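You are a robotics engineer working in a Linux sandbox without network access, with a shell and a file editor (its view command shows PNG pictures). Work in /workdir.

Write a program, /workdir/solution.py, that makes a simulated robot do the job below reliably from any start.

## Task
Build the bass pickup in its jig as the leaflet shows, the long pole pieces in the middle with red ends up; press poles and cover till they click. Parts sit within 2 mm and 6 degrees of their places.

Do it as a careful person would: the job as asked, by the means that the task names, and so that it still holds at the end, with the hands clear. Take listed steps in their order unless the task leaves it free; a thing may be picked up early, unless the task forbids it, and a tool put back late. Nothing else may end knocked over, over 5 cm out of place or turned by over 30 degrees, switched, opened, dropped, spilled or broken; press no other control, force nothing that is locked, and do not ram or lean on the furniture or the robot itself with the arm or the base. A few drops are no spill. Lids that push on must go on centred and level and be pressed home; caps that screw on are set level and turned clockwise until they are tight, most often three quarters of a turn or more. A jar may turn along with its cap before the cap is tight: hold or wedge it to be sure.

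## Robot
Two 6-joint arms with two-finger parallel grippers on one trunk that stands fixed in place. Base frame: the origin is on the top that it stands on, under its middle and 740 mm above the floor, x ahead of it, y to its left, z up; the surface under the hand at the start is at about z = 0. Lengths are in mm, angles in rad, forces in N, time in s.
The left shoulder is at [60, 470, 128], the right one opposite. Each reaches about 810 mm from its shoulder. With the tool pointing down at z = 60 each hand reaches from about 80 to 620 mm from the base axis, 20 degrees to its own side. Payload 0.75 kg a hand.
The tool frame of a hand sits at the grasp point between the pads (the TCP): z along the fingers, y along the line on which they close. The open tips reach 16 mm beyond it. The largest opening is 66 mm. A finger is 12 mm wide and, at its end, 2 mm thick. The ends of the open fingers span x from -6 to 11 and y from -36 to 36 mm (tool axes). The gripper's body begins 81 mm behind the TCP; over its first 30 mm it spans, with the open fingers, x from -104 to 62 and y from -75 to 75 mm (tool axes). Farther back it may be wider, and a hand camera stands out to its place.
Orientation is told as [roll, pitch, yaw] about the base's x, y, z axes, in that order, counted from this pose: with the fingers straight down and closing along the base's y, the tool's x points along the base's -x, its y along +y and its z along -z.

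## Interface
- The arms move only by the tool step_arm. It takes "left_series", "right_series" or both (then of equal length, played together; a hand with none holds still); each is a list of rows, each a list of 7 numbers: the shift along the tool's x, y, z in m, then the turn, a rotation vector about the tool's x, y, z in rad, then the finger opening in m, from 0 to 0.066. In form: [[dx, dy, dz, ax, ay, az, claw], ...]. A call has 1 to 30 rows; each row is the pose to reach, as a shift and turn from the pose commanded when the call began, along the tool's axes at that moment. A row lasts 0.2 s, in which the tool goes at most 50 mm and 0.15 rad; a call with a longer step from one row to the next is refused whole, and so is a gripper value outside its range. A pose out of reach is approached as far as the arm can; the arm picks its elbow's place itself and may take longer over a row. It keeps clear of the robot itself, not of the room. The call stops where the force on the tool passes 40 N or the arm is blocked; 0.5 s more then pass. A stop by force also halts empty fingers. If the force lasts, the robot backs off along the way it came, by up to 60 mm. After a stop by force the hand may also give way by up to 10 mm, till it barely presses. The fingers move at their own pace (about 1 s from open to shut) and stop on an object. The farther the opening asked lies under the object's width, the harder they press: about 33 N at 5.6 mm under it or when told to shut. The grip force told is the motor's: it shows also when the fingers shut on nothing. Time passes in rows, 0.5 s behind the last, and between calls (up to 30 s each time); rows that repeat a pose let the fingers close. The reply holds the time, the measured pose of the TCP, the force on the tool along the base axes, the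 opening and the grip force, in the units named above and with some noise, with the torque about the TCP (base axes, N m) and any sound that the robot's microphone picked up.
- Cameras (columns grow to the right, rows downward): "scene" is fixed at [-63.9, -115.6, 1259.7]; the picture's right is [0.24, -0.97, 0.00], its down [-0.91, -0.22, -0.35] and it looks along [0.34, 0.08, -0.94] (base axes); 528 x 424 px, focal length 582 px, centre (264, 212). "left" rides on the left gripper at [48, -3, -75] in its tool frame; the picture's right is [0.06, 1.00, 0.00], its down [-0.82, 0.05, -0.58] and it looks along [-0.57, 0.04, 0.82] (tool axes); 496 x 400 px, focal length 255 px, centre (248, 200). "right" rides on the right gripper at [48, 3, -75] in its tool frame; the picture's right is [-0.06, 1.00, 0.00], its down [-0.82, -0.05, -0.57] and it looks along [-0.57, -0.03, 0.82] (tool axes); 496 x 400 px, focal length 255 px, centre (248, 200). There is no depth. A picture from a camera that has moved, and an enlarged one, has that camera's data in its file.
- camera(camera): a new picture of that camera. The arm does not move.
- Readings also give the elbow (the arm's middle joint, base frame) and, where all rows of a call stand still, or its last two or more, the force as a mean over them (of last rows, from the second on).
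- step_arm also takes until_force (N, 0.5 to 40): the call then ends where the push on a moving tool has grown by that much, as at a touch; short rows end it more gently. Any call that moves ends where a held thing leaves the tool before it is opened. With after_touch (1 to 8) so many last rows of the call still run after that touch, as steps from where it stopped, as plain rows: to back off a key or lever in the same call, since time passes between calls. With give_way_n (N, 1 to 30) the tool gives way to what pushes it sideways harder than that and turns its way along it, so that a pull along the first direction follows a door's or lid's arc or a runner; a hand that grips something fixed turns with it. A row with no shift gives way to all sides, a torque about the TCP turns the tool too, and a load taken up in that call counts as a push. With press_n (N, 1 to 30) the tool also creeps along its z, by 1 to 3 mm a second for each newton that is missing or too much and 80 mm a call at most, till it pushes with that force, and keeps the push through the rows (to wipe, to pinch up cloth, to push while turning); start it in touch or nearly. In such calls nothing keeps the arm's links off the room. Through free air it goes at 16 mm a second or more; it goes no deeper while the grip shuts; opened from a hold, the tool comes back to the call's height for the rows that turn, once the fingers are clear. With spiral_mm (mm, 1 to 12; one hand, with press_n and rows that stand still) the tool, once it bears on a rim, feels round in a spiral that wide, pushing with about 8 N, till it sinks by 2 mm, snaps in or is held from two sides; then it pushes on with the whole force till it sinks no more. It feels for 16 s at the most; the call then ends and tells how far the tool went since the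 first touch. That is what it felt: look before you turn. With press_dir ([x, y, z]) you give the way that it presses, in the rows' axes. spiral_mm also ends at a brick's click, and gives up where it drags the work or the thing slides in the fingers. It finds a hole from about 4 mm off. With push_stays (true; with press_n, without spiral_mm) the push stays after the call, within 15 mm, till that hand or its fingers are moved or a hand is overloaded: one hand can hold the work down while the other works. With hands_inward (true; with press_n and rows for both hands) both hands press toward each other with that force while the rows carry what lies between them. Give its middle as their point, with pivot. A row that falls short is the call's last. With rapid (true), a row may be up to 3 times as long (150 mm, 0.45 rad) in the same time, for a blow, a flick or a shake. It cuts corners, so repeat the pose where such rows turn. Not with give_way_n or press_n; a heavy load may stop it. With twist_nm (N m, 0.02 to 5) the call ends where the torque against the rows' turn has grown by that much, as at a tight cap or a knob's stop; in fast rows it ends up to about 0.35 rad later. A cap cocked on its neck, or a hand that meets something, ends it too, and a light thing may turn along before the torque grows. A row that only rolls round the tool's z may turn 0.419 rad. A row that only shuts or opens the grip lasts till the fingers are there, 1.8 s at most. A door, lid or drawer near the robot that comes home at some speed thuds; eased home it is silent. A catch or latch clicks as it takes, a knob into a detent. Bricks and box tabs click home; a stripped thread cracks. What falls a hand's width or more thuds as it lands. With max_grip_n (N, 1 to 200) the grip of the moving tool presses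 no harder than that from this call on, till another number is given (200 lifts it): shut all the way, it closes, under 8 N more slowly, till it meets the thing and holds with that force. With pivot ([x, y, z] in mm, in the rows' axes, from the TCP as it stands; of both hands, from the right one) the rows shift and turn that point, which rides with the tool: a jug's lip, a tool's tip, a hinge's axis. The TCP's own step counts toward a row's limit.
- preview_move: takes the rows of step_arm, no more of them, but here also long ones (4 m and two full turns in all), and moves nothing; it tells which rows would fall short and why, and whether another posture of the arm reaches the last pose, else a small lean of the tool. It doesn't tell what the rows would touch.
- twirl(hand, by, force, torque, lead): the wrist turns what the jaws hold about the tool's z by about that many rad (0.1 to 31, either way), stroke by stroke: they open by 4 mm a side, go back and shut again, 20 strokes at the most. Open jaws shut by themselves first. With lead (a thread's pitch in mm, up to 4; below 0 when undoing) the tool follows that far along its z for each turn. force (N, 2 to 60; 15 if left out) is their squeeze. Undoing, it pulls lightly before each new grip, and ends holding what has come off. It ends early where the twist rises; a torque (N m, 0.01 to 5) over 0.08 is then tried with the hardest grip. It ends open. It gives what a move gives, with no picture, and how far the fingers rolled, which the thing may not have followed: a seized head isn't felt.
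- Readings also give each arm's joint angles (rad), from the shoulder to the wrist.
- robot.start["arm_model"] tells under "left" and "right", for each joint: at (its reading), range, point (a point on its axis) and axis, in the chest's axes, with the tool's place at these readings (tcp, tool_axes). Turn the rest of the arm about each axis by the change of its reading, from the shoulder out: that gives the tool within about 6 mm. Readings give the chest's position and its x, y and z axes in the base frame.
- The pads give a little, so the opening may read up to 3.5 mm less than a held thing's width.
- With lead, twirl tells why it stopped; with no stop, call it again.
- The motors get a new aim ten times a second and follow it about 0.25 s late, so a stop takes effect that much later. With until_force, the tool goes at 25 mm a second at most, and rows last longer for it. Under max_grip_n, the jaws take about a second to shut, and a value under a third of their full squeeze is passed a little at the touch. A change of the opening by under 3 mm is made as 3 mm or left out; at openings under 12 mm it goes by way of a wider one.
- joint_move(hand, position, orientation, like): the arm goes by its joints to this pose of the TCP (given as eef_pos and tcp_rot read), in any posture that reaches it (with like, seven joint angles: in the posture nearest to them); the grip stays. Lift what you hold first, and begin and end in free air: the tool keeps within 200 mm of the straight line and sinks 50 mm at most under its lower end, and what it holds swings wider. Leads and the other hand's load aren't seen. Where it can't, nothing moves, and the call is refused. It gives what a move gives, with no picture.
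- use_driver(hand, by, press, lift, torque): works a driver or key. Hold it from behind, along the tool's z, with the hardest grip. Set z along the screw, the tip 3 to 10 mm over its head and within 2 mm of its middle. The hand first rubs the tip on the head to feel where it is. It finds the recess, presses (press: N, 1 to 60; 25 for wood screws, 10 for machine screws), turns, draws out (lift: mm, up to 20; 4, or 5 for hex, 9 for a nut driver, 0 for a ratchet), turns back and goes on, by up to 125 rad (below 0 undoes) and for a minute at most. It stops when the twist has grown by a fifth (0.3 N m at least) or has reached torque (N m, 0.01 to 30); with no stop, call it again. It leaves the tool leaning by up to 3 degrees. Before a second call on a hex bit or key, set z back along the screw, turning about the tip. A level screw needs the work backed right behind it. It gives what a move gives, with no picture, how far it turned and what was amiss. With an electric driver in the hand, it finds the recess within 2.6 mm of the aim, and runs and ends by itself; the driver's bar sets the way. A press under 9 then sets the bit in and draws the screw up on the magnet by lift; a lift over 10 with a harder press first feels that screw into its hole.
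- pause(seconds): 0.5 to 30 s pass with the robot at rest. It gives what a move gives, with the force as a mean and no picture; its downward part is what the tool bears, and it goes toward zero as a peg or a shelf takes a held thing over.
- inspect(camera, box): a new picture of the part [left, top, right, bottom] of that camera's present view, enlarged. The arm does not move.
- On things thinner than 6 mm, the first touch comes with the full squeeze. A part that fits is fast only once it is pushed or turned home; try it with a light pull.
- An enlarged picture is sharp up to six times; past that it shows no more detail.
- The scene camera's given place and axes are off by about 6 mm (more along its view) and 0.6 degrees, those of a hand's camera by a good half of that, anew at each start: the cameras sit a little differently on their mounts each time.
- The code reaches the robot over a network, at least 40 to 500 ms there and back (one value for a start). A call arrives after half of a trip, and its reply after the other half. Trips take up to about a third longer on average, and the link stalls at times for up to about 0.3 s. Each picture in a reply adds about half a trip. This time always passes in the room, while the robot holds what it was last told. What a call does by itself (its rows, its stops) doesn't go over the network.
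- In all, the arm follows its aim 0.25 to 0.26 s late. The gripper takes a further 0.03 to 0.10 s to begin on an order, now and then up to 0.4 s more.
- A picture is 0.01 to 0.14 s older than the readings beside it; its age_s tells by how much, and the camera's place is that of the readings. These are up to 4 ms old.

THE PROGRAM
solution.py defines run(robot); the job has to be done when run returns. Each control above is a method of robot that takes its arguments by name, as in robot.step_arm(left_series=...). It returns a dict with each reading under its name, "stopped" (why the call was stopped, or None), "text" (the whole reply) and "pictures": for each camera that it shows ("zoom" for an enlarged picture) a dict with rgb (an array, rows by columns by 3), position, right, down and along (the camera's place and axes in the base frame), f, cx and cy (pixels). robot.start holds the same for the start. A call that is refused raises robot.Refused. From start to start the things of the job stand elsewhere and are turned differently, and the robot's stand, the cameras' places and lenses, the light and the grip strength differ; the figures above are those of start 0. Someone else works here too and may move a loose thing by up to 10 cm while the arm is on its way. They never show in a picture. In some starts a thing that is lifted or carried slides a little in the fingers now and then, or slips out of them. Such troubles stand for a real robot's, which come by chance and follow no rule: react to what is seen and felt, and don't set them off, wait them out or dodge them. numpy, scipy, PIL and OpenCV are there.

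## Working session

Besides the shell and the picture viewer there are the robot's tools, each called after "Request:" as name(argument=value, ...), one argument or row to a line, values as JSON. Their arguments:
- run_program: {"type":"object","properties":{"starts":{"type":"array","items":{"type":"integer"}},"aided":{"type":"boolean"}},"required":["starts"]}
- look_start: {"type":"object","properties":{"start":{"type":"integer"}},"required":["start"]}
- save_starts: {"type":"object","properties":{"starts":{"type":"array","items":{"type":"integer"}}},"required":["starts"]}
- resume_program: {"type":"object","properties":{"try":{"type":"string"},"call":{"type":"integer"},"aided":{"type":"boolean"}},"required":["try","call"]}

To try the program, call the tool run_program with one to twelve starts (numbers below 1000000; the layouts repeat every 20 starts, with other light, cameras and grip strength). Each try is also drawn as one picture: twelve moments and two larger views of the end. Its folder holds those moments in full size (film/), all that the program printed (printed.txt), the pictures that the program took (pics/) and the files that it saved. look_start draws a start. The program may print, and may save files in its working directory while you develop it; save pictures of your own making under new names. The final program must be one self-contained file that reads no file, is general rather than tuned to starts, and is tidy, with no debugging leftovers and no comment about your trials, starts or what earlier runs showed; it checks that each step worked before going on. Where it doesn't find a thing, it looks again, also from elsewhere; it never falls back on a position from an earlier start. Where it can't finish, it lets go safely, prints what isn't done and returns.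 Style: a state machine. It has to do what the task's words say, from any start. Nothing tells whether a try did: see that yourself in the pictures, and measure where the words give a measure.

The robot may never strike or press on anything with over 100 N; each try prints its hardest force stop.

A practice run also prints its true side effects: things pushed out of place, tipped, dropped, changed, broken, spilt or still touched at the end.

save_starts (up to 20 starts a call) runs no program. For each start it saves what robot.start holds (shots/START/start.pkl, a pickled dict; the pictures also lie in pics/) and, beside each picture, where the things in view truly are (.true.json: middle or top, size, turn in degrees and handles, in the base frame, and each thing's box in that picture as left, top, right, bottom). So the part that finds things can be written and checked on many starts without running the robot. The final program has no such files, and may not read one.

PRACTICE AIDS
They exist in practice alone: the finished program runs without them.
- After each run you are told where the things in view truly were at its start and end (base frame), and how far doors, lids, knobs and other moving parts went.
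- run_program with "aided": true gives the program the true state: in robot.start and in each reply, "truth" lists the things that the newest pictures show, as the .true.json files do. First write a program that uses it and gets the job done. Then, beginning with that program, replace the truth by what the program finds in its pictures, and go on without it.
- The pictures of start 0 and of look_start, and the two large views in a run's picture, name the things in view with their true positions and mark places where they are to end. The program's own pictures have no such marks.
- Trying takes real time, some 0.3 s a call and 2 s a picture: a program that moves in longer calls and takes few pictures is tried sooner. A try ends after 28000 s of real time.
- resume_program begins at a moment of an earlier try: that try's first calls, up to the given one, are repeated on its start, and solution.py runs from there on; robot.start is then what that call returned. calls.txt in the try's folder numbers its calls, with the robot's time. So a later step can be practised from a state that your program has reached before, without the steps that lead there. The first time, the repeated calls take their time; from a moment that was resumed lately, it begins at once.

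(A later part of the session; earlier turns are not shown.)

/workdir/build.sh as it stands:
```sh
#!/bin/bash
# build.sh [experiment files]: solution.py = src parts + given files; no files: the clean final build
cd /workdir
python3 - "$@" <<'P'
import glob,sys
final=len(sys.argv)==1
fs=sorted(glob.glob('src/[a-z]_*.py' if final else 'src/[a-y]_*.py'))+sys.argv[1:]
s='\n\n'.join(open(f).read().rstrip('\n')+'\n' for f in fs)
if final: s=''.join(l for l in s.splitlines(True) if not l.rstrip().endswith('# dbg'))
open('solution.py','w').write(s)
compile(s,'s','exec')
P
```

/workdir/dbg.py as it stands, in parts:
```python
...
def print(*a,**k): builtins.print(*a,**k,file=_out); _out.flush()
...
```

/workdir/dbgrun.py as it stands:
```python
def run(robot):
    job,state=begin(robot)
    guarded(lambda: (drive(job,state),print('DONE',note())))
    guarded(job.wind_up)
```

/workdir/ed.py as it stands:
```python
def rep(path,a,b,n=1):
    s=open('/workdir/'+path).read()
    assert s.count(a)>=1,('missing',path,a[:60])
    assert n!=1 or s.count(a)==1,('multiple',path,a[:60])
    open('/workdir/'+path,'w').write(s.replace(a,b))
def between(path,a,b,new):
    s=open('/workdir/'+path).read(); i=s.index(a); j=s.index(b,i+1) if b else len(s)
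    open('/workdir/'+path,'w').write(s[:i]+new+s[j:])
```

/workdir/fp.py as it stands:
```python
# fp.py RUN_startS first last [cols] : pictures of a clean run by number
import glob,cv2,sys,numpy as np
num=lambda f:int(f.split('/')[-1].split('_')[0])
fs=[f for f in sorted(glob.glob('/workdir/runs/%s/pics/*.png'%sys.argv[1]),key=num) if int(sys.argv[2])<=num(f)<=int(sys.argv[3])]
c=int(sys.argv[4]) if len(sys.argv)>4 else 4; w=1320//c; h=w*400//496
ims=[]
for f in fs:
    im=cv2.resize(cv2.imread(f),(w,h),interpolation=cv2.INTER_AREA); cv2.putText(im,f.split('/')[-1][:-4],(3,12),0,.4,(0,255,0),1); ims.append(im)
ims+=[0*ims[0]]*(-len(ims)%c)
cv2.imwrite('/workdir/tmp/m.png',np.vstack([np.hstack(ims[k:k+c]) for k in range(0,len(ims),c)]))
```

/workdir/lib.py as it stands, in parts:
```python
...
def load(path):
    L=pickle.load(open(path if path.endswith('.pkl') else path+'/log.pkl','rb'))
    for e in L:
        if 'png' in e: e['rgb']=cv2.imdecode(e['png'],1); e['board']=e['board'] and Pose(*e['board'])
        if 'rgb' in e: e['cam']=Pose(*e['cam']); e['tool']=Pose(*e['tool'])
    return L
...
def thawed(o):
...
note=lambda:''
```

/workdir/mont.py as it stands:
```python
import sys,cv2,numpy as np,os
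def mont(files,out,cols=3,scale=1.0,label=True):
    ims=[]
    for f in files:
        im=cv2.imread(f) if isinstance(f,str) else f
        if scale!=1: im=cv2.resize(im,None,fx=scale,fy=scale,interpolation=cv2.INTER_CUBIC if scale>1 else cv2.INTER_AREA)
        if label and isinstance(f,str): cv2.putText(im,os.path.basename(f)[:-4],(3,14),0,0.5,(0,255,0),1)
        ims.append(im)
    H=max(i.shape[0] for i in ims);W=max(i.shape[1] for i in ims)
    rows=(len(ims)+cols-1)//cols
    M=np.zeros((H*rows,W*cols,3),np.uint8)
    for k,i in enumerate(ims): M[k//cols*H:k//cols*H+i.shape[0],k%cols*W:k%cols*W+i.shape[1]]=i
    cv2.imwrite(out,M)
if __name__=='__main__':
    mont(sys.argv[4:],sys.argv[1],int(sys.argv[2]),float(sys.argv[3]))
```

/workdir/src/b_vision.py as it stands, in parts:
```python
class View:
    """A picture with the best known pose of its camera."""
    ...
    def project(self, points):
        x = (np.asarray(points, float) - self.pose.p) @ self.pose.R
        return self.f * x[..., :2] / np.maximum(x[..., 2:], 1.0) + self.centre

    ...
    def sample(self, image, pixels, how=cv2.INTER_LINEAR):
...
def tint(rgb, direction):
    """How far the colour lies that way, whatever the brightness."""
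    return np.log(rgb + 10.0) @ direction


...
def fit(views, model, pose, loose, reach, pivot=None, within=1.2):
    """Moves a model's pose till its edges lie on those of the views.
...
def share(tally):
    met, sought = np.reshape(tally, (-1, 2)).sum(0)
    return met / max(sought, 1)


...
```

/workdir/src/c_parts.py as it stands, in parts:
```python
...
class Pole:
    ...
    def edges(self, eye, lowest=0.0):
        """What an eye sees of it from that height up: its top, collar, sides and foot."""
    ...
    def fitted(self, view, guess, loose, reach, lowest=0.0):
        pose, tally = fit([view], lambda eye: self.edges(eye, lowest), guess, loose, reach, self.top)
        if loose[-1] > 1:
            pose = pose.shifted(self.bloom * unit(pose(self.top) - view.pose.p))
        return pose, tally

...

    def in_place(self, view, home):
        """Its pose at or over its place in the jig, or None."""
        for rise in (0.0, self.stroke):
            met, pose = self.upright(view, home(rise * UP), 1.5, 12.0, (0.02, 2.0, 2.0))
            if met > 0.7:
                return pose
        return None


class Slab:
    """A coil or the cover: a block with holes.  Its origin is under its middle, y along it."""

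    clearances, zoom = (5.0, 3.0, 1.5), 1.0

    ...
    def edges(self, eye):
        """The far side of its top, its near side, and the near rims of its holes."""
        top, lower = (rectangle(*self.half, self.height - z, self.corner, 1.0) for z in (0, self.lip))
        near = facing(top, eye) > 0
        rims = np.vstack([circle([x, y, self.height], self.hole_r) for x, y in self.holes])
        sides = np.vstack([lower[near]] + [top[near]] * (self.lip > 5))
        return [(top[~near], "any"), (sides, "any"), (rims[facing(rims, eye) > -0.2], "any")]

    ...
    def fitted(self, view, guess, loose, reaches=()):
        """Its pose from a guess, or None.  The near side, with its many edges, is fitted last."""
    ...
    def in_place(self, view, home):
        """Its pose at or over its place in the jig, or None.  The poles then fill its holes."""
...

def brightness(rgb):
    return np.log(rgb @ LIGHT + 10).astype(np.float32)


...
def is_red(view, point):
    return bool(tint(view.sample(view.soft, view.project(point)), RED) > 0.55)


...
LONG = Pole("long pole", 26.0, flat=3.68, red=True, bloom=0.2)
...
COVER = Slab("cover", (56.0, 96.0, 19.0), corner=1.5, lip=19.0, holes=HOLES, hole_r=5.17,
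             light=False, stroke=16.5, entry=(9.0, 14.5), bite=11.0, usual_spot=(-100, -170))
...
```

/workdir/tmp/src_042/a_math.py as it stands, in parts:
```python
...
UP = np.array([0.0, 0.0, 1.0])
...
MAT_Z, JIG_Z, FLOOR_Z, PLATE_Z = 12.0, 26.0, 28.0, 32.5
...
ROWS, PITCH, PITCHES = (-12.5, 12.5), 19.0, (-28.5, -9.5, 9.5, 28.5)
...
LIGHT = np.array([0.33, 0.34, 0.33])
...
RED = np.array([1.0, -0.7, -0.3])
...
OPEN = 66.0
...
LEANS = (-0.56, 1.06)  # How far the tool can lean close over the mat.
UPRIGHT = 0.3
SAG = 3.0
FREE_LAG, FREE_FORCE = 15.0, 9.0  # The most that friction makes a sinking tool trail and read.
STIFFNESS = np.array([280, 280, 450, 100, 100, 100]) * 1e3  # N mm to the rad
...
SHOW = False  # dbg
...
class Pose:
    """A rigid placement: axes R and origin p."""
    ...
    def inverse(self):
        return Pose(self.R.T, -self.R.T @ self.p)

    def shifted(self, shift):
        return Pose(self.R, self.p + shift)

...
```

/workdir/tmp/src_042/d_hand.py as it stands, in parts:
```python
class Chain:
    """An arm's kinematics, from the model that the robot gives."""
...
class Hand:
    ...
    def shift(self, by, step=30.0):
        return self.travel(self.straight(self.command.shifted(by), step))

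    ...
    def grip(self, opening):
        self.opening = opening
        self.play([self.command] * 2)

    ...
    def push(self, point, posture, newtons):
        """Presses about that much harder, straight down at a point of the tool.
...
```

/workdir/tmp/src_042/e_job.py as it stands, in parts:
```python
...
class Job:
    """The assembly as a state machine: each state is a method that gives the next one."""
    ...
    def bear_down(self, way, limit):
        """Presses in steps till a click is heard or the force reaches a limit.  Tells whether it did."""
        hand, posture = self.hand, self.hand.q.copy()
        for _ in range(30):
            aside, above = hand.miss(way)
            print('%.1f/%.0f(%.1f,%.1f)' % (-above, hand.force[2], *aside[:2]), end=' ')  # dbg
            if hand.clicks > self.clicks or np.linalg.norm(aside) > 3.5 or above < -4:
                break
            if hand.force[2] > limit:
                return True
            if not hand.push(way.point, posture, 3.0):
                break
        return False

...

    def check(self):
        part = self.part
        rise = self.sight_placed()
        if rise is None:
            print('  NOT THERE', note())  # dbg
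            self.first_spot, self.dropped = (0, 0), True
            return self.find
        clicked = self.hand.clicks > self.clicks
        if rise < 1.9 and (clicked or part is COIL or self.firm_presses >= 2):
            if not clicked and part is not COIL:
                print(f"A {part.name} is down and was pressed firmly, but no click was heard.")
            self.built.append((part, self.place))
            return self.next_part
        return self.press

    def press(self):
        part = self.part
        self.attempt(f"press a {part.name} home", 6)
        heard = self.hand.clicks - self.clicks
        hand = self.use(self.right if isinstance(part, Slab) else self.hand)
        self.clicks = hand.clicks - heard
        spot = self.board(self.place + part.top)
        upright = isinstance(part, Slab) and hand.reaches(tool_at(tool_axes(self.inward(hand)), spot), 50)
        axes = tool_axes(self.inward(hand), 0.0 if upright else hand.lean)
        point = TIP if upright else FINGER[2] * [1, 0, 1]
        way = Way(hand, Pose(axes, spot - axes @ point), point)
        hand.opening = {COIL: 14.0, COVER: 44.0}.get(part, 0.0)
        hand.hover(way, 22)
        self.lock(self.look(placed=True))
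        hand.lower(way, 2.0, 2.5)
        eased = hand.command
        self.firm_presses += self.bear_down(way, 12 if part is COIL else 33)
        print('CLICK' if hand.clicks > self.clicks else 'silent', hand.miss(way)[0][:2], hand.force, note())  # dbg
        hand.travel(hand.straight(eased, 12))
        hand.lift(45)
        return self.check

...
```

View /workdir/tmp/m.png

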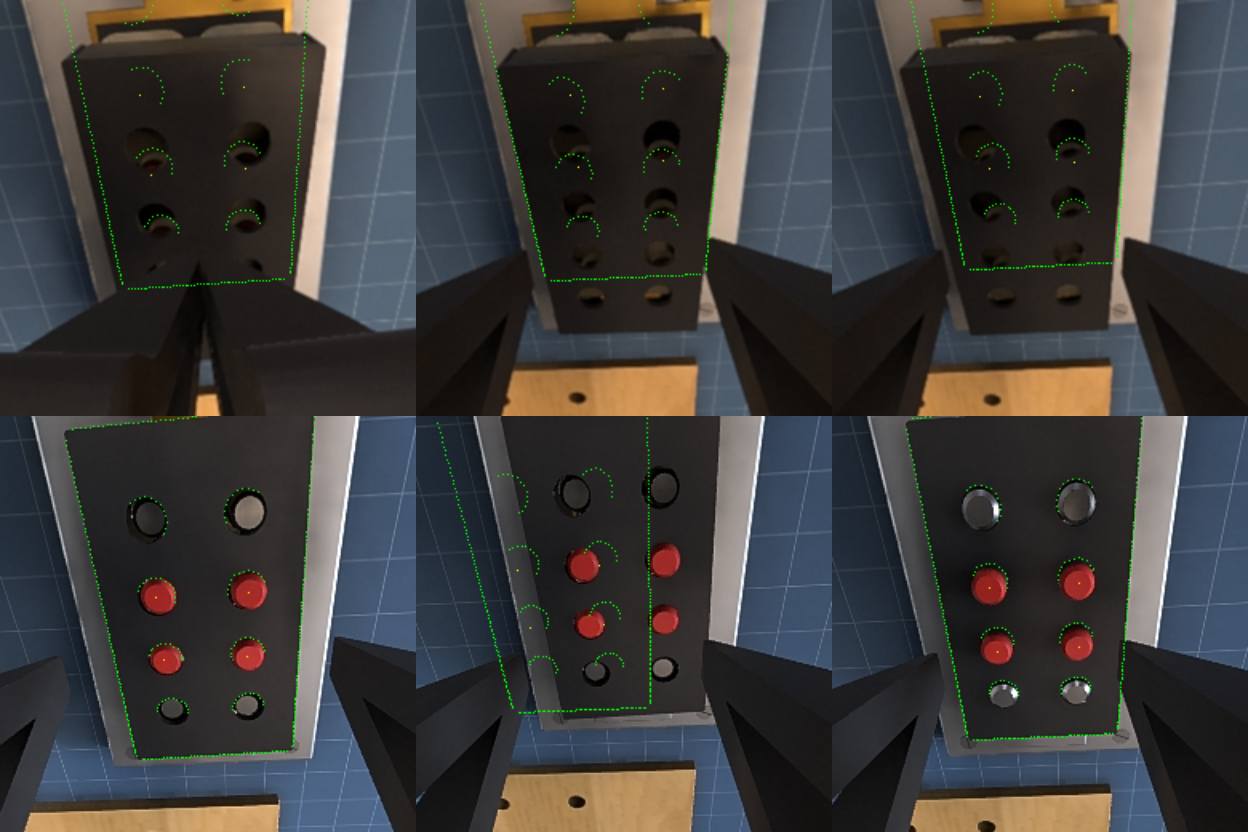

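```bash
cd /workdir && python3 - <<'E'
import glob
for s in ('313','317'):
    fs=sorted((int(f.split('/')[-1].split('_')[0]),f.split('_')[-1][0]) for f in glob.glob('runs/044_start%s/pics/*.png'%s))
    print(s,' '.join('%d%s'%f for f in fs if f[1]=='r' and f[0]>100))
E
python3 fp.py 044_start313 815 935 8 && cp tmp/m.png tmp/m1.png && python3 fp.py 044_start317 1085 1200 8 && cp tmp/m.png tmp/m2.png && python3 -c "
import cv2,numpy as np
a=[cv2.imread('tmp/m%d.png'%k) for k in (1,2)]
cv2.imwrite('tmp/m.png',np.vstack([a[0],np.full((8,a[0].shape[1],3),255,np.uint8),a[1]]))"
```

```text
313 877r 889r 1067r 1104r 1131r 1176r 1179r 1262r 1295r 1339r 1348r 1359r
317 366r 1046r 1080r 1084r 1087r 1125r 1129r 1132r 1171r 1217r 1220r 1257r 1301r 1304r 1338r 1384r
```

View /workdir/tmp/m.png

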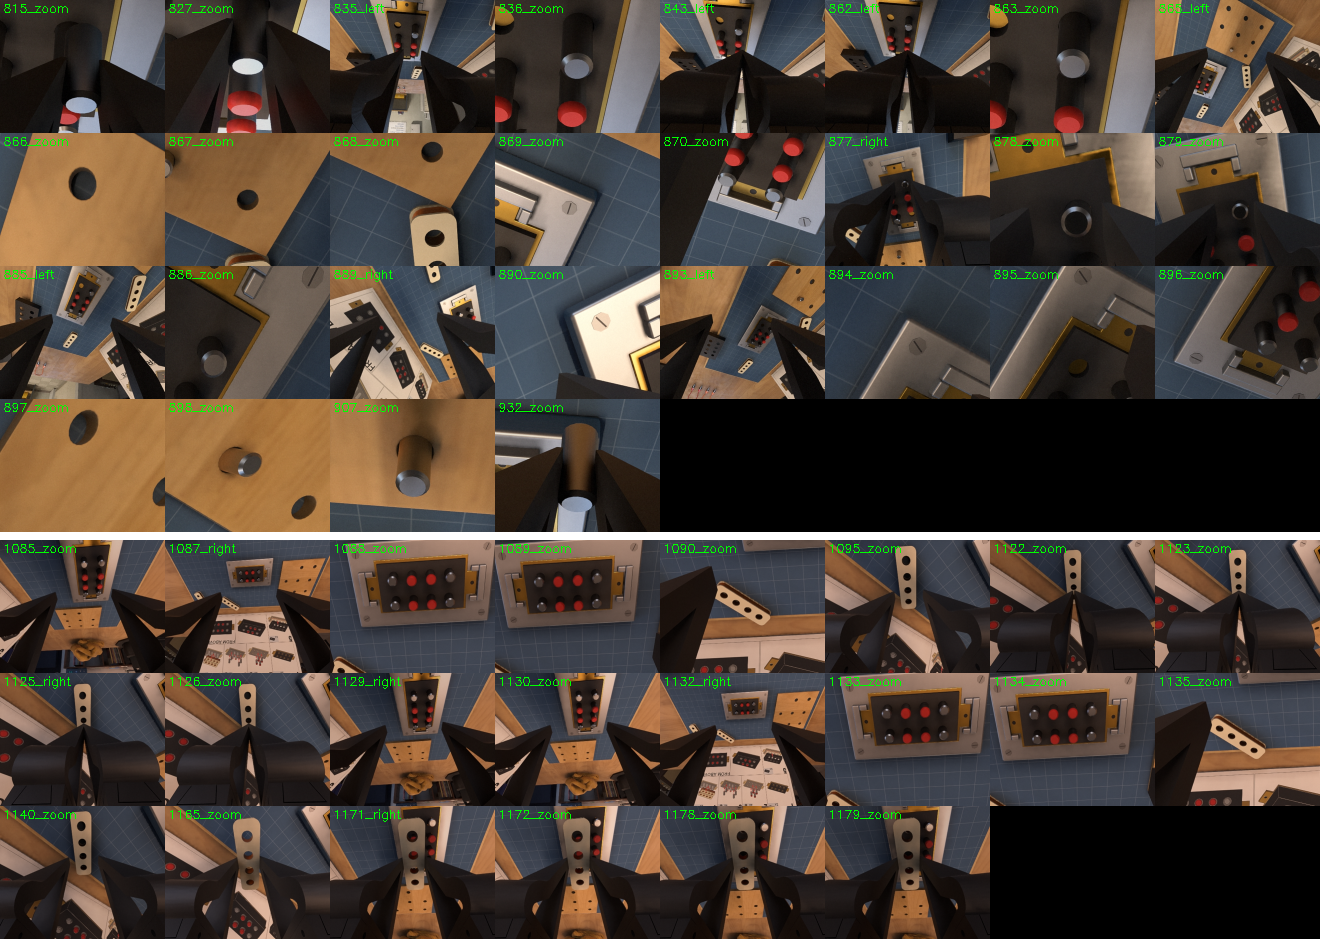

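```bash
cd /workdir && python3 - <<'E'
from ed import *
between('src/c_parts.py','''    def in_place(self, view, home):
        """Its pose at or over its place in the jig, or None.  The poles then fill its holes."""''','\n\ndef brightness','''    def in_place(self, view, home):
        """Its pose at or over its place in the jig, or None.  The red ends have to show through its holes."""
        outline = lambda eye: [(self.edges(eye)[0][0], -LIGHT if self.light else LIGHT)]
        fits = [fit([view], outline, home.shifted(rise * UP), [0.03, 0.01, 0.005, 0.2, 0.2, 3], 1.2, self.top)
                for rise in np.arange(0, self.stroke + 2, 3.0)]
        pose, tally = max(fits, key=lambda fitted: share(fitted[1]))
        face = view.project(pose([[x * self.width, y, self.height] for x in (-0.36, 0.36) for y in (-19, 0, 19)]))
        light = np.median(brightness(view.sample(view.soft, face))) > np.median(brightness(view.soft))
        ends = [home([x, y, FLOOR_Z + LONG.height - home.p[2]]) for x, y in self.holes if abs(y) < PITCH]
        threaded = np.mean([is_red(view, end) for end in ends]) >= 0.5
        if SHOW or share(tally) < 0.7 or not threaded: print('  in place tally', [t[0].tolist() for _, t in fits], light, threaded, note())  # dbg
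        return pose if share(tally) > 0.55 and tally[0, 0] > 50 and light == self.light and threaded else None
''')
rep('src/e_job.py','''            if hand.force[2] > limit:
                return True
            if not hand.push(way.point, posture, 3.0):
                break
''','''            if hand.force[2] > limit or not hand.push(way.point, posture, 3.0):
                return True
''')
rep('src/e_job.py','''        if rise is None:
            print('  NOT THERE', note())  # dbg
''','''        if rise is None or (rise >= SEATED and isinstance(part, Slab) and self.firm_presses >= 3):
            print('  NOT THERE', rise, note())  # dbg
''')
rep('src/e_job.py','''    def check(self):
        part = self.part
''','''    def check(self):
        """Looks at the part's place.  A part that isn't there, or is jammed, is sought and taken anew."""
        part = self.part
''')
rep('src/e_job.py','if rise < 1.9 and (clicked','if rise < SEATED and (clicked')
rep('src/e_job.py','''home", 6)''','''home", 8)''')
rep('src/a_math.py','''UPRIGHT = 0.3
''','''UPRIGHT = 0.3
SEATED = 1.9  # A part that looks less high over its place than this is down.
''')
E
sed -n '/def in_place(self, view, home):/,/^def dullness/p' src/c_parts.py | tail -22 | cut -c1-140
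cat > t43.py <<'E'
# red ends through the holes in all logged checks of slabs
from lib import *
out={}
for f in sorted(glob.glob('runs/03[3-7]*/log.pkl')):
    L=pickle.load(open(f,'rb'))
    for i,e in enumerate(L):
        if e['tag']!='check' or not e['job'] or e['job']['part'] not in('__part__COIL','__part__COVER'): continue
        if i+1<len(L) and L[i+1]['tag']=='check' and abs(L[i+1]['t']-e['t'])<0.01 and L[i-1]['tag']!='check': continue
        if L[i-1]['tag']!='check' or (i+1<len(L) and L[i+1]['tag']=='check'): continue
        part=thawed(e['job']['part']); e['rgb']=cv2.imdecode(e['png'],1); v=View(e,Pose(*e['cam'])); home=Pose(*e['board'])@Pose(p=e['job']['place'])
        ends=[home([x,y,FLOOR_Z+26-home.p[2]]) for x,y in part.holes if abs(y)<PITCH]
        t=np.sort(tint(v.sample(v.soft,v.project(np.array(ends))),RED))[::-1][len(ends)//2-1]
        nxt=L[i+1] if i+1<len(L) else None
        lost=nxt is not None and nxt['tag']=='find' and len(nxt['job']['built'])==len(e['job']['built'])
        out.setdefault((part.name,'lost' if lost else 'there'),[]).append((round(float(t),2),f.split('/')[1],i))
for k,v in out.items(): print(k,len(v),sorted(v)[:4],sorted(v)[-1])
E
python3 t43.py
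```

```text
        pose = self.near(view, guess) or self.tumbled(view, guess)
        return pose if pose is not None and -12 < pose.p[2] < 66 and pose.tilt < 0.9 else None

    def in_place(self, view, home):
        """Its pose at or over its place in the jig, or None.  The red ends have to show through its holes."""
        outline = lambda eye: [(self.edges(eye)[0][0], -LIGHT if self.light else LIGHT)]
        fits = [fit([view], outline, home.shifted(rise * UP), [0.03, 0.01, 0.005, 0.2, 0.2, 3], 1.2, self.top)
                for rise in np.arange(0, self.stroke + 2, 3.0)]
        pose, tally = max(fits, key=lambda fitted: share(fitted[1]))
        face = view.project(pose([[x * self.width, y, self.height] for x in (-0.36, 0.36) for y in (-19, 0, 19)]))
        light = np.median(brightness(view.sample(view.soft, face))) > np.median(brightness(view.soft))
        ends = [home([x, y, FLOOR_Z + LONG.height - home.p[2]]) for x, y in self.holes if abs(y) < PITCH]
        threaded = np.mean([is_red(view, end) for end in ends]) >= 0.5
        if SHOW or share(tally) < 0.7 or not threaded: print('  in place tally', [t[0].tolist() for _, t in fits], light, threaded, note()) 
        return pose if share(tally) > 0.55 and tally[0, 0] > 50 and light == self.light and threaded else None


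def brightness(rgb):
    return np.log(rgb @ LIGHT + 10).astype(np.float32)


def dullness(rgb):
('coil', 'there') 77 [(0.95, '036_start23', 161), (0.99, '036_start26', 179), (1.03, '035_start26', 168), (1.03, '037_start101', 148)] (1.36, '033_start14', 134)
('cover', 'there') 68 [(1.12, '036_start26', 191), (1.15, '036_start31', 183), (1.15, '037_start105', 169), (1.16, '036_start31', 186)] (1.42, '033_start14', 169)
('coil', 'lost') 16 [(0.17, '035_start24', 159), (0.45, '036_start26', 166), (0.6, '036_start23', 151), (0.84, '035_start26', 135)] (1.23, '037_start103', 133)
('cover', 'lost') 4 [(0.07, '035_start23', 166), (0.08, '035_start26', 177), (1.12, '036_start31', 170), (1.17, '036_start23', 170)] (1.17, '036_start23', 170)
```

```bash
cd /workdir && cat > dbgjam.py <<'E'
# development only: drops the cover off-centre on the poles, or makes it seem jammed for three presses
import zlib
MODE={}
def mode(job):
    if not MODE:
        rng=np.random.default_rng(zlib.crc32(job.left.lens['rgb'].tobytes()))
        MODE.update(drop=bool(os.getcwd()[-1] in '13579') if os.getcwd()[-1].isdigit() else rng.random()<.5,off=np.array([rng.uniform(-3,3),rng.choice([-1,1])*rng.uniform(5,13),0]),n=0); print('MODE',MODE)
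    return MODE
_ins=Job.insert
def insert(self):
    m=mode(self); hand=self.hand
    if self.part is COVER and m['drop'] and not m['n']:
        m['n']=1; hand.shift(m['off']); print(' DROP off',self.board.inverse()((hand.pose@self.held).p),note())
        hand.grip(OPEN); hand.grip(0.0); return self.carry
    return _ins(self)
Job.insert=insert
_bd=Job.bear_down
def bear_down(self,way,limit):
    m=mode(self)
    if self.part is COVER and not m['drop'] and m['n']<3: m['n']+=1; return True
    return _bd(self,way,limit)
Job.bear_down=bear_down
_sp=Job.sight_placed
def sight_placed(self):
    r=_sp(self); m=mode(self)
    if self.part is COVER and not m['drop'] and m['n']<=3 and r is not None and self.hand.clicks==self.clicks:
        if m['n']==3: m['n']=4
        return 4.5
    return r
Job.sight_placed=sight_placed
E
./build.sh dbg.py dbgjam.py dbgrun.py
```

```text
(no output)
```

Request:
run_program(
  starts=[321,307,311,308,300],
)

```text
start 321: the program ran to its end; ended at 1077 s after 1137 calls; force stops 0; side effects: none; picture: runs/045_start321/film.png
truly, at the start (base frame, mm): pickup coil middle [455.0, 8.0, 18.0], turned -61.0 degrees; pickup coil middle [449.0, -99.0, 18.0], turned -15.0 degrees; short pole piece middle [380.0, 165.0, 23.0], turned -90.0 degrees; long pole piece middle [425.0, 165.0, 25.0], turned -90.0 degrees; long pole piece middle [335.0, 165.0, 25.0], turned -90.0 degrees; short pole piece middle [380.0, 81.0, 23.0], turned -90.0 degrees; short pole piece middle [425.0, 81.0, 23.0], turned -90.0 degrees; long pole piece middle [380.0, 123.0, 25.0], turned -90.0 degrees; long pole piece middle [425.0, 123.0, 25.0], turned -90.0 degrees; short pole piece middle [335.0, 123.0, 23.0], turned -90.0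 degrees; pickup cover middle [226.0, -181.0, 22.0], turned -127.0 degrees; pickup baseplate middle [345.0, -50.0, 29.0], turned -90.0 degrees; pickup project board middle [365.0, -50.0, 16.0], turned -90.0 degrees; tour t-shirt middle [364.0, 436.0, 35.0], its own corners (two of the hem, then the upper outer ends) [[388.0, 376.0, 1.0], [341.0, 427.0, 1.0], [375.0, 542.0, 1.0], [403.0, 460.0, 1.0]], the middle of its top edge [386.0, 452.0, 77.0], 17% lying open; pickup leaflet middle [627.0, -70.0, 133.0], turned -90.0 degrees
truly, at the end (base frame, mm): pickup coil middle [333.0, -50.0, 39.0], turned -90.0 degrees; pickup coil middle [358.0, -50.0, 39.0], turned 90.0 degrees; short pole piece middle [358.0, -22.0, 39.0], turned -90.0 degrees; long pole piece middle [333.0, -41.0, 41.0], turned -90.0 degrees; long pole piece middle [358.0, -41.0, 41.0], turned -90.0 degrees; short pole piece middle [333.0, -22.0, 39.0], turned -90.0 degrees; short pole piece middle [333.0, -79.0, 39.0], turned -90.0 degrees; long pole piece middle [358.0, -60.0, 41.0], turned -109.0 degrees; long pole piece middle [333.0, -60.0, 41.0], turned -89.0 degrees; short pole piece middle [358.0, -79.0, 39.0], turned -90.0 degrees; pickup cover middle [345.0, -50.0, 38.0], turned -90.0 degrees; tour t-shirt middle [364.0, 436.0, 35.0], its own corners (two of the hem, then the upper outer ends) [[388.0, 376.0, 1.0], [341.0, 427.0, 1.0], [375.0, 542.0, 1.0], [403.0, 460.0, 1.0]], the middle of its top edge [386.0, 452.0, 77.0], 17% lying open; orange patch plug middle [292.0, -489.0, 7.0], turned 172.0 degrees; orange patch plug middle [328.0, -489.0, 7.0], turned 11.0 degrees; red patch plug middle [253.0, -489.0, 7.0], turned 8.0 degrees; red patch plug middle [217.0, -489.0, 7.0], turned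 155.0 degrees

start 307: the program ran to its end; ended at 942 s after 1159 calls; force stops 0; side effects: none; picture: runs/045_start307/film.png
truly, at the start (base frame, mm): pickup coil middle [481.0, 10.0, 18.0], turned -11.0 degrees; pickup coil middle [378.0, -215.0, 18.0], turned -95.0 degrees; short pole piece middle [380.0, 165.0, 23.0], turned -90.0 degrees; long pole piece middle [425.0, 165.0, 25.0], turned -90.0 degrees; long pole piece middle [335.0, 165.0, 25.0], turned -90.0 degrees; short pole piece middle [380.0, 81.0, 23.0], turned -90.0 degrees; short pole piece middle [425.0, 81.0, 23.0], turned -90.0 degrees; long pole piece middle [380.0, 123.0, 25.0], turned -90.0 degrees; long pole piece middle [425.0, 123.0, 25.0], turned -90.0 degrees; short pole piece middle [335.0, 123.0, 23.0], turned -90.0 degrees; pickup cover middle [258.0, -202.0, 22.0], turned 108.0 degrees; pickup baseplate middle [345.0, -50.0, 29.0], turned -90.0 degrees; pickup project board middle [365.0, -50.0, 16.0], turned -90.0 degrees; pickup leaflet middle [635.0, -50.0, 133.0], turned -90.0 degrees; tour t-shirt middle [364.0, 436.0, 35.0], its own corners (two of the hem, then the upper outer ends) [[388.0, 376.0, 1.0], [341.0, 427.0, 1.0], [375.0, 542.0, 1.0], [403.0, 460.0, 1.0]], the middle of its top edge [386.0, 452.0, 77.0], 17% lying open
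truly, at the end (base frame, mm): pickup coil middle [332.0, -50.0, 39.0], turned -90.0 degrees; pickup coil middle [357.0, -50.0, 39.0], turned -89.0 degrees; short pole piece middle [357.0, -78.0, 39.0], turned -82.0 degrees; long pole piece middle [332.0, -40.0, 41.0], turned -89.0 degrees; long pole piece middle [357.0, -40.0, 41.0], turned -90.0 degrees; short pole piece middle [357.0, -21.0, 39.0], turned -90.0 degrees; short pole piece middle [332.0, -21.0, 39.0], turned -90.0 degrees; long pole piece middle [357.0, -59.0, 41.0], turned -90.0 degrees; long pole piece middle [332.0, -59.0, 41.0], turned -90.0 degrees; short pole piece middle [332.0, -78.0, 39.0], turned -89.0 degrees; pickup cover middle [375.0, -40.0, 48.0], turned 99.0 degrees; tour t-shirt middle [364.0, 436.0, 35.0], its own corners (two of the hem, then the upper outer ends) [[388.0, 376.0, 1.0], [341.0, 427.0, 1.0], [375.0, 542.0, 1.0], [403.0, 460.0, 1.0]], the middle of its top edge [386.0, 452.0, 77.0], 17% lying open; orange patch plug middle [292.0, -489.0, 7.0], turned 172.0 degrees; red patch plug middle [253.0, -489.0, 7.0], turned 8.0 degrees; orange patch plug middle [328.0, -489.0, 7.0], turned 11.0 degrees; red patch plug middle [217.0, -489.0, 7.0], turned 155.0 degrees

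start 311: the program ran to its end; ended at 851 s after 1054 calls; force stops 0; side effects: none; picture: runs/045_start311/film.png
truly, at the start (base frame, mm): pickup coil middle [386.0, -209.0, 18.0], turned -78.0 degrees; pickup coil middle [443.0, -30.0, 18.0], turned 90.0 degrees; short pole piece middle [380.0, 165.0, 23.0], turned -90.0 degrees; long pole piece middle [425.0, 165.0, 25.0], turned -90.0 degrees; long pole piece middle [335.0, 165.0, 25.0], turned -90.0 degrees; short pole piece middle [380.0, 81.0, 23.0], turned -90.0 degrees; short pole piece middle [425.0, 81.0, 23.0], turned -90.0 degrees; long pole piece middle [380.0, 123.0, 25.0], turned -90.0 degrees; long pole piece middle [425.0, 123.0, 25.0], turned -90.0 degrees; short pole piece middle [335.0, 123.0, 23.0], turned -90.0 degrees; pickup cover middle [237.0, -278.0, 22.0], turned -21.0 degrees; pickup baseplate middle [345.0, -50.0, 29.0], turned -90.0 degrees; pickup project board middle [365.0, -50.0, 16.0], turned -90.0 degrees; tour t-shirt middle [364.0, 436.0, 35.0], its own corners (two of the hem, then the upper outer ends) [[388.0, 376.0, 1.0], [341.0, 427.0, 1.0], [375.0, 542.0, 1.0], [403.0, 460.0, 1.0]], the middle of its top edge [386.0, 452.0, 77.0], 17% lying open; pickup leaflet middle [629.0, 65.0, 133.0], turned -91.0 degrees
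truly, at the end (base frame, mm): pickup coil middle [357.0, -50.0, 39.0], turned -90.0 degrees; pickup coil middle [332.0, -50.0, 39.0], turned 91.0 degrees; short pole piece middle [357.0, -78.0, 39.0], turned -90.0 degrees; long pole piece middle [332.0, -40.0, 41.0], turned -89.0 degrees; long pole piece middle [357.0, -40.0, 41.0], turned -90.0 degrees; short pole piece middle [357.0, -21.0, 39.0], turned -90.0 degrees; short pole piece middle [332.0, -21.0, 39.0], turned -89.0 degrees; long pole piece middle [357.0, -59.0, 41.0], turned -90.0 degrees; long pole piece middle [332.0, -59.0, 41.0], turned -89.0 degrees; short pole piece middle [332.0, -78.0, 39.0], turned -90.0 degrees; pickup cover middle [345.0, -50.0, 38.0], turned 90.0 degrees; tour t-shirt middle [364.0, 436.0, 35.0], its own corners (two of the hem, then the upper outer ends) [[388.0, 376.0, 1.0], [341.0, 427.0, 1.0], [375.0, 542.0, 1.0], [403.0, 460.0, 1.0]], the middle of its top edge [386.0, 452.0, 77.0], 17% lying open; orange patch plug middle [328.0, -489.0, 7.0], turned 11.0 degrees; orange patch plug middle [292.0, -489.0, 7.0], turned 172.0 degrees; red patch plug middle [253.0, -489.0, 7.0], turned 8.0 degrees; red patch plug middle [217.0, -489.0, 7.0], turned 155.0 degrees

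start 308: the program ran to its end; ended at 1243 s after 1330 calls; force stops 0; side effects: none; picture: runs/045_start308/film.png
truly, at the start (base frame, mm): pickup coil middle [330.0, -308.0, 18.0], turned -49.0 degrees; pickup coil middle [430.0, -168.0, 18.0], turned 143.0 degrees; short pole piece middle [330.0, 115.0, 23.0], turned -90.0 degrees; long pole piece middle [375.0, 115.0, 25.0], turned -90.0 degrees; long pole piece middle [285.0, 115.0, 25.0], turned -90.0 degrees; short pole piece middle [330.0, 31.0, 23.0], turned -90.0 degrees; short pole piece middle [375.0, 31.0, 23.0], turned -90.0 degrees; long pole piece middle [330.0, 73.0, 25.0], turned -90.0 degrees; long pole piece middle [375.0, 73.0, 25.0], turned -90.0 degrees; short pole piece middle [285.0, 73.0, 23.0], turned -90.0 degrees; pickup cover middle [197.0, -210.0, 22.0], turned 44.0 degrees; pickup baseplate middle [295.0, -100.0, 29.0], turned -90.0 degrees; pickup project board middle [315.0, -100.0, 16.0], turned -90.0 degrees; pickup leaflet middle [591.0, -99.0, 133.0], turned -90.0 degrees; tour t-shirt middle [314.0, 386.0, 35.0], its own corners (two of the hem, then the upper outer ends) [[338.0, 326.0, 1.0], [291.0, 377.0, 1.0], [325.0, 492.0, 1.0], [353.0, 410.0, 1.0]], the middle of its top edge [336.0, 402.0, 77.0], 17% lying open
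truly, at the end (base frame, mm): pickup coil middle [282.0, -100.0, 39.0], turned 90.0 degrees; pickup coil middle [307.0, -99.0, 39.0], turned 90.0 degrees; short pole piece middle [307.0, -128.0, 39.0], turned -90.0 degrees; long pole piece middle [282.0, -90.0, 41.0], turned -90.0 degrees; long pole piece middle [307.0, -90.0, 41.0], turned -90.0 degrees; short pole piece middle [307.0, -71.0, 39.0], turned -90.0 degrees; short pole piece middle [282.0, -71.0, 39.0], turned -68.0 degrees; long pole piece middle [307.0, -109.0, 41.0], turned -90.0 degrees; long pole piece middle [282.0, -109.0, 41.0], turned -89.0 degrees; short pole piece middle [282.0, -128.0, 39.0], turned -105.0 degrees; pickup cover middle [295.0, -99.0, 39.0], turned 90.0 degrees; tour t-shirt middle [314.0, 386.0, 35.0], its own corners (two of the hem, then the upper outer ends) [[338.0, 326.0, 1.0], [291.0, 377.0, 1.0], [325.0, 492.0, 1.0], [353.0, 410.0, 1.0]], the middle of its top edge [336.0, 402.0, 77.0], 17% lying open; pickup baseplate middle [295.0, -100.0, 29.0], turned -90.0 degrees; orange patch plug middle [278.0, -539.0, 7.0], turned 11.0 degrees; pickup project board middle [315.0, -100.0, 16.0], turned -90.0 degrees; orange patch plug middle [242.0, -539.0, 7.0], turned 172.0 degrees

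start 300: the program ran to its end; ended at 1303 s after 1364 calls; force stops 0; side effects: none; picture: runs/045_start300/film.png
truly, at the start (base frame, mm): pickup coil middle [393.0, -140.0, 18.0], turned -3.0 degrees; pickup coil middle [486.0, -223.0, 18.0], turned -98.0 degrees; short pole piece middle [380.0, 165.0, 23.0], turned -90.0 degrees; long pole piece middle [425.0, 165.0, 25.0], turned -90.0 degrees; long pole piece middle [335.0, 165.0, 25.0], turned -90.0 degrees; short pole piece middle [380.0, 81.0, 23.0], turned -90.0 degrees; short pole piece middle [425.0, 81.0, 23.0], turned -90.0 degrees; long pole piece middle [380.0, 123.0, 25.0], turned -90.0 degrees; long pole piece middle [425.0, 123.0, 25.0], turned -90.0 degrees; short pole piece middle [335.0, 123.0, 23.0], turned -90.0 degrees; pickup cover middle [211.0, -132.0, 18.0], turned -89.0 degrees; pickup baseplate middle [345.0, -50.0, 29.0], turned -90.0 degrees; pickup project board middle [365.0, -50.0, 16.0], turned -90.0 degrees; pickup leaflet middle [636.0, -56.0, 133.0], turned -88.0 degrees; tour t-shirt middle [364.0, 436.0, 35.0], its own corners (two of the hem, then the upper outer ends) [[388.0, 376.0, 1.0], [341.0, 427.0, 1.0], [375.0, 542.0, 1.0], [403.0, 461.0, 1.0]], the middle of its top edge [386.0, 452.0, 77.0], 17% lying open
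truly, at the end (base frame, mm): short pole piece middle [358.0, -78.0, 39.0], turned -90.0 degrees; long pole piece middle [333.0, -40.0, 41.0], turned -90.0 degrees; short pole piece middle [333.0, -21.0, 39.0], turned -91.0 degrees; long pole piece middle [333.0, -59.0, 41.0], turned -90.0 degrees; short pole piece middle [333.0, -78.0, 39.0], turned -89.0 degrees; pickup cover middle [345.0, -50.0, 39.0], turned -90.0 degrees; tour t-shirt middle [364.0, 436.0, 35.0], its own corners (two of the hem, then the upper outer ends) [[388.0, 376.0, 1.0], [341.0, 427.0, 1.0], [375.0, 542.0, 1.0], [403.0, 461.0, 1.0]], the middle of its top edge [386.0, 452.0, 77.0], 17% lying open; orange patch plug middle [292.0, -489.0, 7.0], turned 172.0 degrees; red patch plug middle [253.0, -489.0, 7.0], turned 8.0 degrees; orange patch plug middle [328.0, -489.0, 7.0], turned 11.0 degrees; red patch plug middle [217.0, -489.0, 7.0], turned 155.0 degrees; pickup baseplate middle [345.0, -49.0, 29.0], turned -90.0 degrees; orange patch lead middle [310.0, -600.0, 3.0]; red patch lead middle [235.0, -600.0, 3.0]; pickup project board middle [365.0, -50.0, 16.0], turned -90.0 degrees
```

```bash
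cd /workdir && for s in 321 307 311 308 300; do echo "== $s $(grep MODE runs/045_start$s/dbg.txt)"; awk '/PART 10/,0' runs/045_start$s/dbg.txt | grep -v "slab tally\|no fix\| fix " | sed 's/[-0-9.]*\/[-0-9]*([^)]*) //g; s/[-0-9.]*\/[-0-9]* //g' | cut -c1-170 | tail -n +5 | head -22; done
```

```text
== 321 MODE {'drop': True, 'off': array([ 1.72, -5.66,  0.  ]), 'n': 0}
 DROP off [ 2.52  0.48 67.34] #180 t1036
 LOST #181 t1046
 placed [ 0.4  -0.11  0.99] tilt 0.4 #183 t1046
 [heard: snap right_series] CLICK [-0.04  0.07] [ 7.6 12.7 23. ] #184 t1053
 placed [ 0.47 -0.33 -0.25] tilt 0.2 #186 t1071
DONE #186 t1071
== 307 MODE {'drop': True, 'off': array([-0.78, 11.41,  0.  ]), 'n': 0}
 hover [0.83 0.71 0.  ] 15.7 askew 0.031 #165 t852
 hover [ 0.64 -0.64  0.  ] 21.3 askew 0.008 #167 t858
 DROP off [ 1.71 13.57 78.35] #167 t858
 LOST #168 t867
  in place tally [[0, 110], [0, 105], [2, 105], [8, 101], [8, 101], [7, 101], [3, 95]] False True #170 t867
  in place tally [[8, 239], [12, 239], [15, 239], [34, 239], [23, 239], [27, 239], [26, 239]] True True #172 t869
  NOT THERE None #172 t869
 hold right lean 0.30 [0. 0. 8.] 66  at [26.75  9.37 38.43] tilt 22.4 #174 t874
  ADRIFT None ['time: 879.0', 'right hand out of reach, approached as far as the arm can: row 6 (row 6: joint 5 at its end (1 is at the shoulder); short by 5.0 mm and 0.0
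  ADRIFT None ['time: 879.8', 'right hand out of reach, approached as far as the arm can: row 1 (row 1: joint 5 at its end (1 is at the shoulder); short by 7.0 mm and 0.0
  ADRIFT None ['time: 880.6', 'right hand out of reach, approached as far as the arm can: row 1 (row 1: joint 5 at its end (1 is at the shoulder); short by 9.0 mm and 0.0
  again (array([-101.03,  -57.04,    0.  ]), 158.72768828796896) 1.1659052979563418
  ADRIFT None ['time: 883.2', 'right hand out of reach, approached as far as the arm can: row 3 (row 3: joint 5 at its end (1 is at the shoulder); short by 4.0 mm and 0.0
  ADRIFT None ['time: 884.0', 'right hand out of reach, approached as far as the arm can: row 1 (row 1: joint 5 at its end (1 is at the shoulder); short by 7.0 mm and 0.0
  ADRIFT None ['time: 884.8', 'right hand out of reach, approached as far as the arm can: row 1 (row 1: joint 5 at its end (1 is at the shoulder); short by 8.0 mm and 0.0
  again (array([-91.52, -58.53,   0.  ]), 147.32767216210036) 0.9341916279613514
  ADRIFT None ['time: 887.4', 'right hand out of reach, approached as far as the arm can: row 3 (row 3: joint 5 at its end (1 is at the shoulder); short by 6.0 mm and 0.0
  ADRIFT None ['time: 888.2', 'right hand out of reach, approached as far as the arm can: row 1 (row 1: joint 5 at its end (1 is at the shoulder); short by 8.0 mm and 0.0
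  ADRIFT None ['time: 889.0', 'right hand out of reach, approached as far as the arm can: row 1 (row 1: joint 5 at its end (1 is at the shoulder); short by 10.0 mm and 0.
  again (array([-83.08, -54.94,   0.  ]), 136.7445842849147) 0.7487531378663957
  ADRIFT None ['time: 891.6', 'right hand out of reach, approached as far as the arm can: row 3 (row 3: joint 5 at its end (1 is at the shoulder); short by 6.0 mm and 0.0
  ADRIFT None ['time: 892.4', 'right hand out of reach, approached as far as the arm can: row 1 (row 1: joint 5 at its end (1 is at the shoulder); short by 9.0 mm and 0.0
== 311 MODE {'drop': True, 'off': array([ 0.63, -5.61,  0.  ]), 'n': 0}
 hover [ 0.48 -0.91  0.  ] 22.7 askew 0.006 #159 t816
 DROP off [-0.12 -1.2  67.33] #159 t816
 LOST #160 t825
 placed [-0.36  0.43  0.93] tilt 0.4 #162 t825
 [heard: snap right_series] CLICK [ 0.63 -0.52] [ 3.6  6.4 20.4] #163 t831
 placed [-0.19  0.29 -0.45] tilt 0.1 #165 t847
DONE #165 t847
== 308 MODE {'drop': False, 'off': array([-2.03, 11.34,  0.  ]), 'n': 0}
 aim [-1.2   0.55] 2.5 askew 0.007 IN 14.8 [ 0.49 -0.27] [-0.9 -0.3  5.2] #168 t826
 placed [-0.09  0.38  1.09] tilt 0.1 #170 t845
silent [0.08 0.14] [0.9 2.9 7.4] #171 t852
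 placed [0.3  0.44 1.22] tilt 0.2 #173 t862
silent [0.1  0.65] [-0.1  0.8  5.3] #174 t869
 placed [0.26 0.32 1.1 ] tilt 0.2 #176 t879
silent [ 0.83 -0.57] [0.6 1.8 6. ] #177 t885
 placed [0.28 0.43 1.07] tilt 0.2 #179 t895
  NOT THERE 4.5 #179 t895
 hold right lean -0.00 [0. 0. 8.] 66  at [ 0.51  0.4  30.51] tilt 0.6 #192 t926
  GONE #194 t937
 hold right lean -0.00 [0. 0. 8.] 66  at [ 0.6   0.32 30.57] tilt 0.7 #207 t970
  GONE #209 t982
 hold right lean -0.00 [0. 0. 8.] 66  at [ 0.63  0.34 30.57] tilt 0.6 #222 t1015
  GONE #224 t1027
 hold right lean -0.00 [0. 0. 8.] 66  at [ 0.63  0.25 30.77] tilt 0.8 #237 t1059
  GONE #239 t1071
 hold right lean -0.00 [0. 0. 8.] 66  at [ 0.17  0.23 29.76] tilt 1.1 #241 t1077
  GONE #243 t1088
 hold right lean -0.00 [0. 0. 8.] 66  at [ 0.62  0.28 30.41] tilt 0.7 #256 t1121
  GONE #258 t1132
 hold right lean -0.00 [0. 0. 8.] 66  at [ 0.62  0.25 29.43] tilt 0.8 #260 t1138
== 300 MODE {'drop': False, 'off': array([ 1.82, 10.93,  0.  ]), 'n': 0}
 aim [-0.59 -0.19] 2.2 askew 0.006 IN 14.6 [0.03 0.5 ] [10.4 15.2 11.2] #156 t825
 placed [0.47 0.25 1.46] tilt 0.6 #158 t853
silent [-0.14 -0.02] [ 8.8 15.2  3. ] #159 t857
 placed [0.44 0.6  1.14] tilt 0.3 #161 t869
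silent [-0.27  0.07] [11.6 18.2  4. ] #162 t874
 placed [-0.14  0.19  1.24] tilt 0.0 #164 t885
silent [-0.62 -0.03] [11.  16.1  1.2] #165 t891
 placed [0.22 0.2  0.92] tilt 0.3 #167 t898
  NOT THERE 4.5 #167 t898
 hold left lean 0.30 [0. 0. 8.] 66  at [ 84.92 287.56  18.12] tilt 24.0 #243 t1071
  GONE #245 t1091
TROUBLE no cover is in sight ['find'] #342 t1295
```

```bash
cd /workdir && awk '/NOT THERE/,0' runs/045_start307/dbg.txt | grep -v ADRIFT | cut -c1-130 | tail -18; grep ADRIFT runs/045_start307/dbg.txt | sed -n '1p;$p' | cut -c1-600; python3 - <<'E'
import pickle,numpy as np
from lib import *
M=pickle.load(open('runs/045_start307/moves.pkl','rb'))
for m in M:
    if 868<=m['t']<=884 or m['t']>925 and m['n']>1: print(m['tag'][:5],'t%.0f'%m['t'],'n%d'%m['n'],m['read'],'q',m['q'],'c',m['c'])
st=pickle.load(open('shots/7/start.pkl','rb')); c=Chain(st,'right'); print(c.range.T)
E
```

```text
 hold right lean 0.30 [0. 0. 8.] 66  at [26.75  9.37 38.43] tilt 22.4 #174 t874
  again (array([-101.03,  -57.04,    0.  ]), 158.72768828796896) 1.1659052979563418
  again (array([-91.52, -58.53,   0.  ]), 147.32767216210036) 0.9341916279613514
  again (array([-83.08, -54.94,   0.  ]), 136.7445842849147) 0.7487531378663957
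  again (array([-72.2 , -52.02,   0.  ]), 125.61719261547739) 0.5536226282669111
  again (array([-63.04, -48.6 ,   0.  ]), 117.39063509817646) 0.4167349135273654
  again (array([-52.57, -43.42,   0.  ]), 106.28000523755824) 0.2958514236383815
  again (array([-43.44, -37.69,   0.  ]), 99.91523935269392) 0.21119974401520175
  again (array([-40.29, -35.35,   0.  ]), 97.19651493165514) 0.16242244143652904
  slab tally [[146, 146], [111, 192], [93, 104]] #183 t913
  again (array([-36.06, -33.65,   0.  ]), 96.09942774665537) 0.14197566073128515
  again (array([-28.22, -27.39,   0.  ]), 90.7759841310251) 0.09805907880747265
  again (array([-25.04, -26.16,   0.  ]), 86.96244146971966) 0.05593255660790968
  again (array([-23.99, -25.3 ,   0.  ]), 85.71110523051658) 0.05576429098866491
  again (array([-25.02, -27.14,   0.  ]), 86.67153028977724) 0.05856301396403563
  again (array([-25.49, -27.79,   0.  ]), 87.05203742907455) 0.05571579294454384
  again (array([-25.06, -27.42,   0.  ]), 86.41531265577346) 0.05718481940855097
TROUBLE too many tries to take a cover ['take'] #189 t936
  ADRIFT None ['time: 879.0', 'right hand out of reach, approached as far as the arm can: row 6 (row 6: joint 5 at its end (1 is at the shoulder); short by 5.0 mm and 0.052 rad)', "right joints allow a turn about the tool's z of: [2.618, -3.491]"] [ -0.95 102.21 -42.53] #174 t874
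  ADRIFT None ['time: 936.8', 'right hand out of reach, approached as far as the arm can: row 1 (row 1: the arm is stretched; short by 22.0 mm and 0.035 rad)', "right joints allow a turn about the tool's z of: [3.84, -2.269]"] [12.69 17.7  -0.71] #188 t933
check t870 n5 [351.1 -73.4 136.1] q [ 0.81  0.36  1.43  0.35  1.2  -0.87] c [ 0.81  0.33  1.44  0.35  1.18 -0.87]
find t874 n17 [317.5 -67.9 270. ] q [0.95 0.55 0.62 0.14 2.01 0.92] c [0.95 0.54 0.66 0.14 1.97 0.92]
take t879 n17 [346.4 -53.  231.3] q [0.86 0.85 0.24 0.34 2.17 0.42] c [0.86 0.85 0.24 0.34 2.17 0.42]
take t880 n9 [347.2 -53.2 229.7] q [0.86 0.83 0.27 0.34 2.15 0.4 ] c [0.86 0.83 0.27 0.34 2.15 0.4 ]
take t881 n8 [347.3 -53.4 229.6] q [0.86 0.83 0.27 0.34 2.15 0.38] c [0.86 0.83 0.27 0.34 2.15 0.38]
take t883 n14 [351.6 -57.9 221.2] q [0.82 0.87 0.25 0.42 2.18 0.2 ] c [0.82 0.87 0.25 0.42 2.18 0.2 ]
take t884 n8 [352.1 -57.5 219.7] q [0.82 0.9  0.2  0.43 2.2  0.19] c [0.82 0.9  0.2  0.43 2.2  0.19]
take t928 n2 [394.7 -52.2 164. ] q [ 0.7   1.    0.26  0.61  2.06 -0.76] c [ 0.7   1.    0.26  0.61  2.06 -0.76]
take t931 n2 [394.8 -54.  164.6] q [ 0.7   0.97  0.32  0.6   2.03 -0.78] c [ 0.7   0.97  0.32  0.6   2.03 -0.78]
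take t935 n2 [394.4 -53.7 164.6] q [ 0.7   1.    0.27  0.61  2.06 -0.77] c [ 0.7   1.    0.27  0.61  2.06 -0.77]
take t942 n15 [ 272.5 -312.6  242.3] q [ 0.54 -0.28  1.83  0.13  1.64  0.27] c [ 0.54 -0.31  1.83  0.13  1.65  0.27]
[[-3.05 -1.82  0.03 -3.05 -1.83 -3.05]
 [ 3.05  1.22  3.11  3.05  2.2   3.05]]
```

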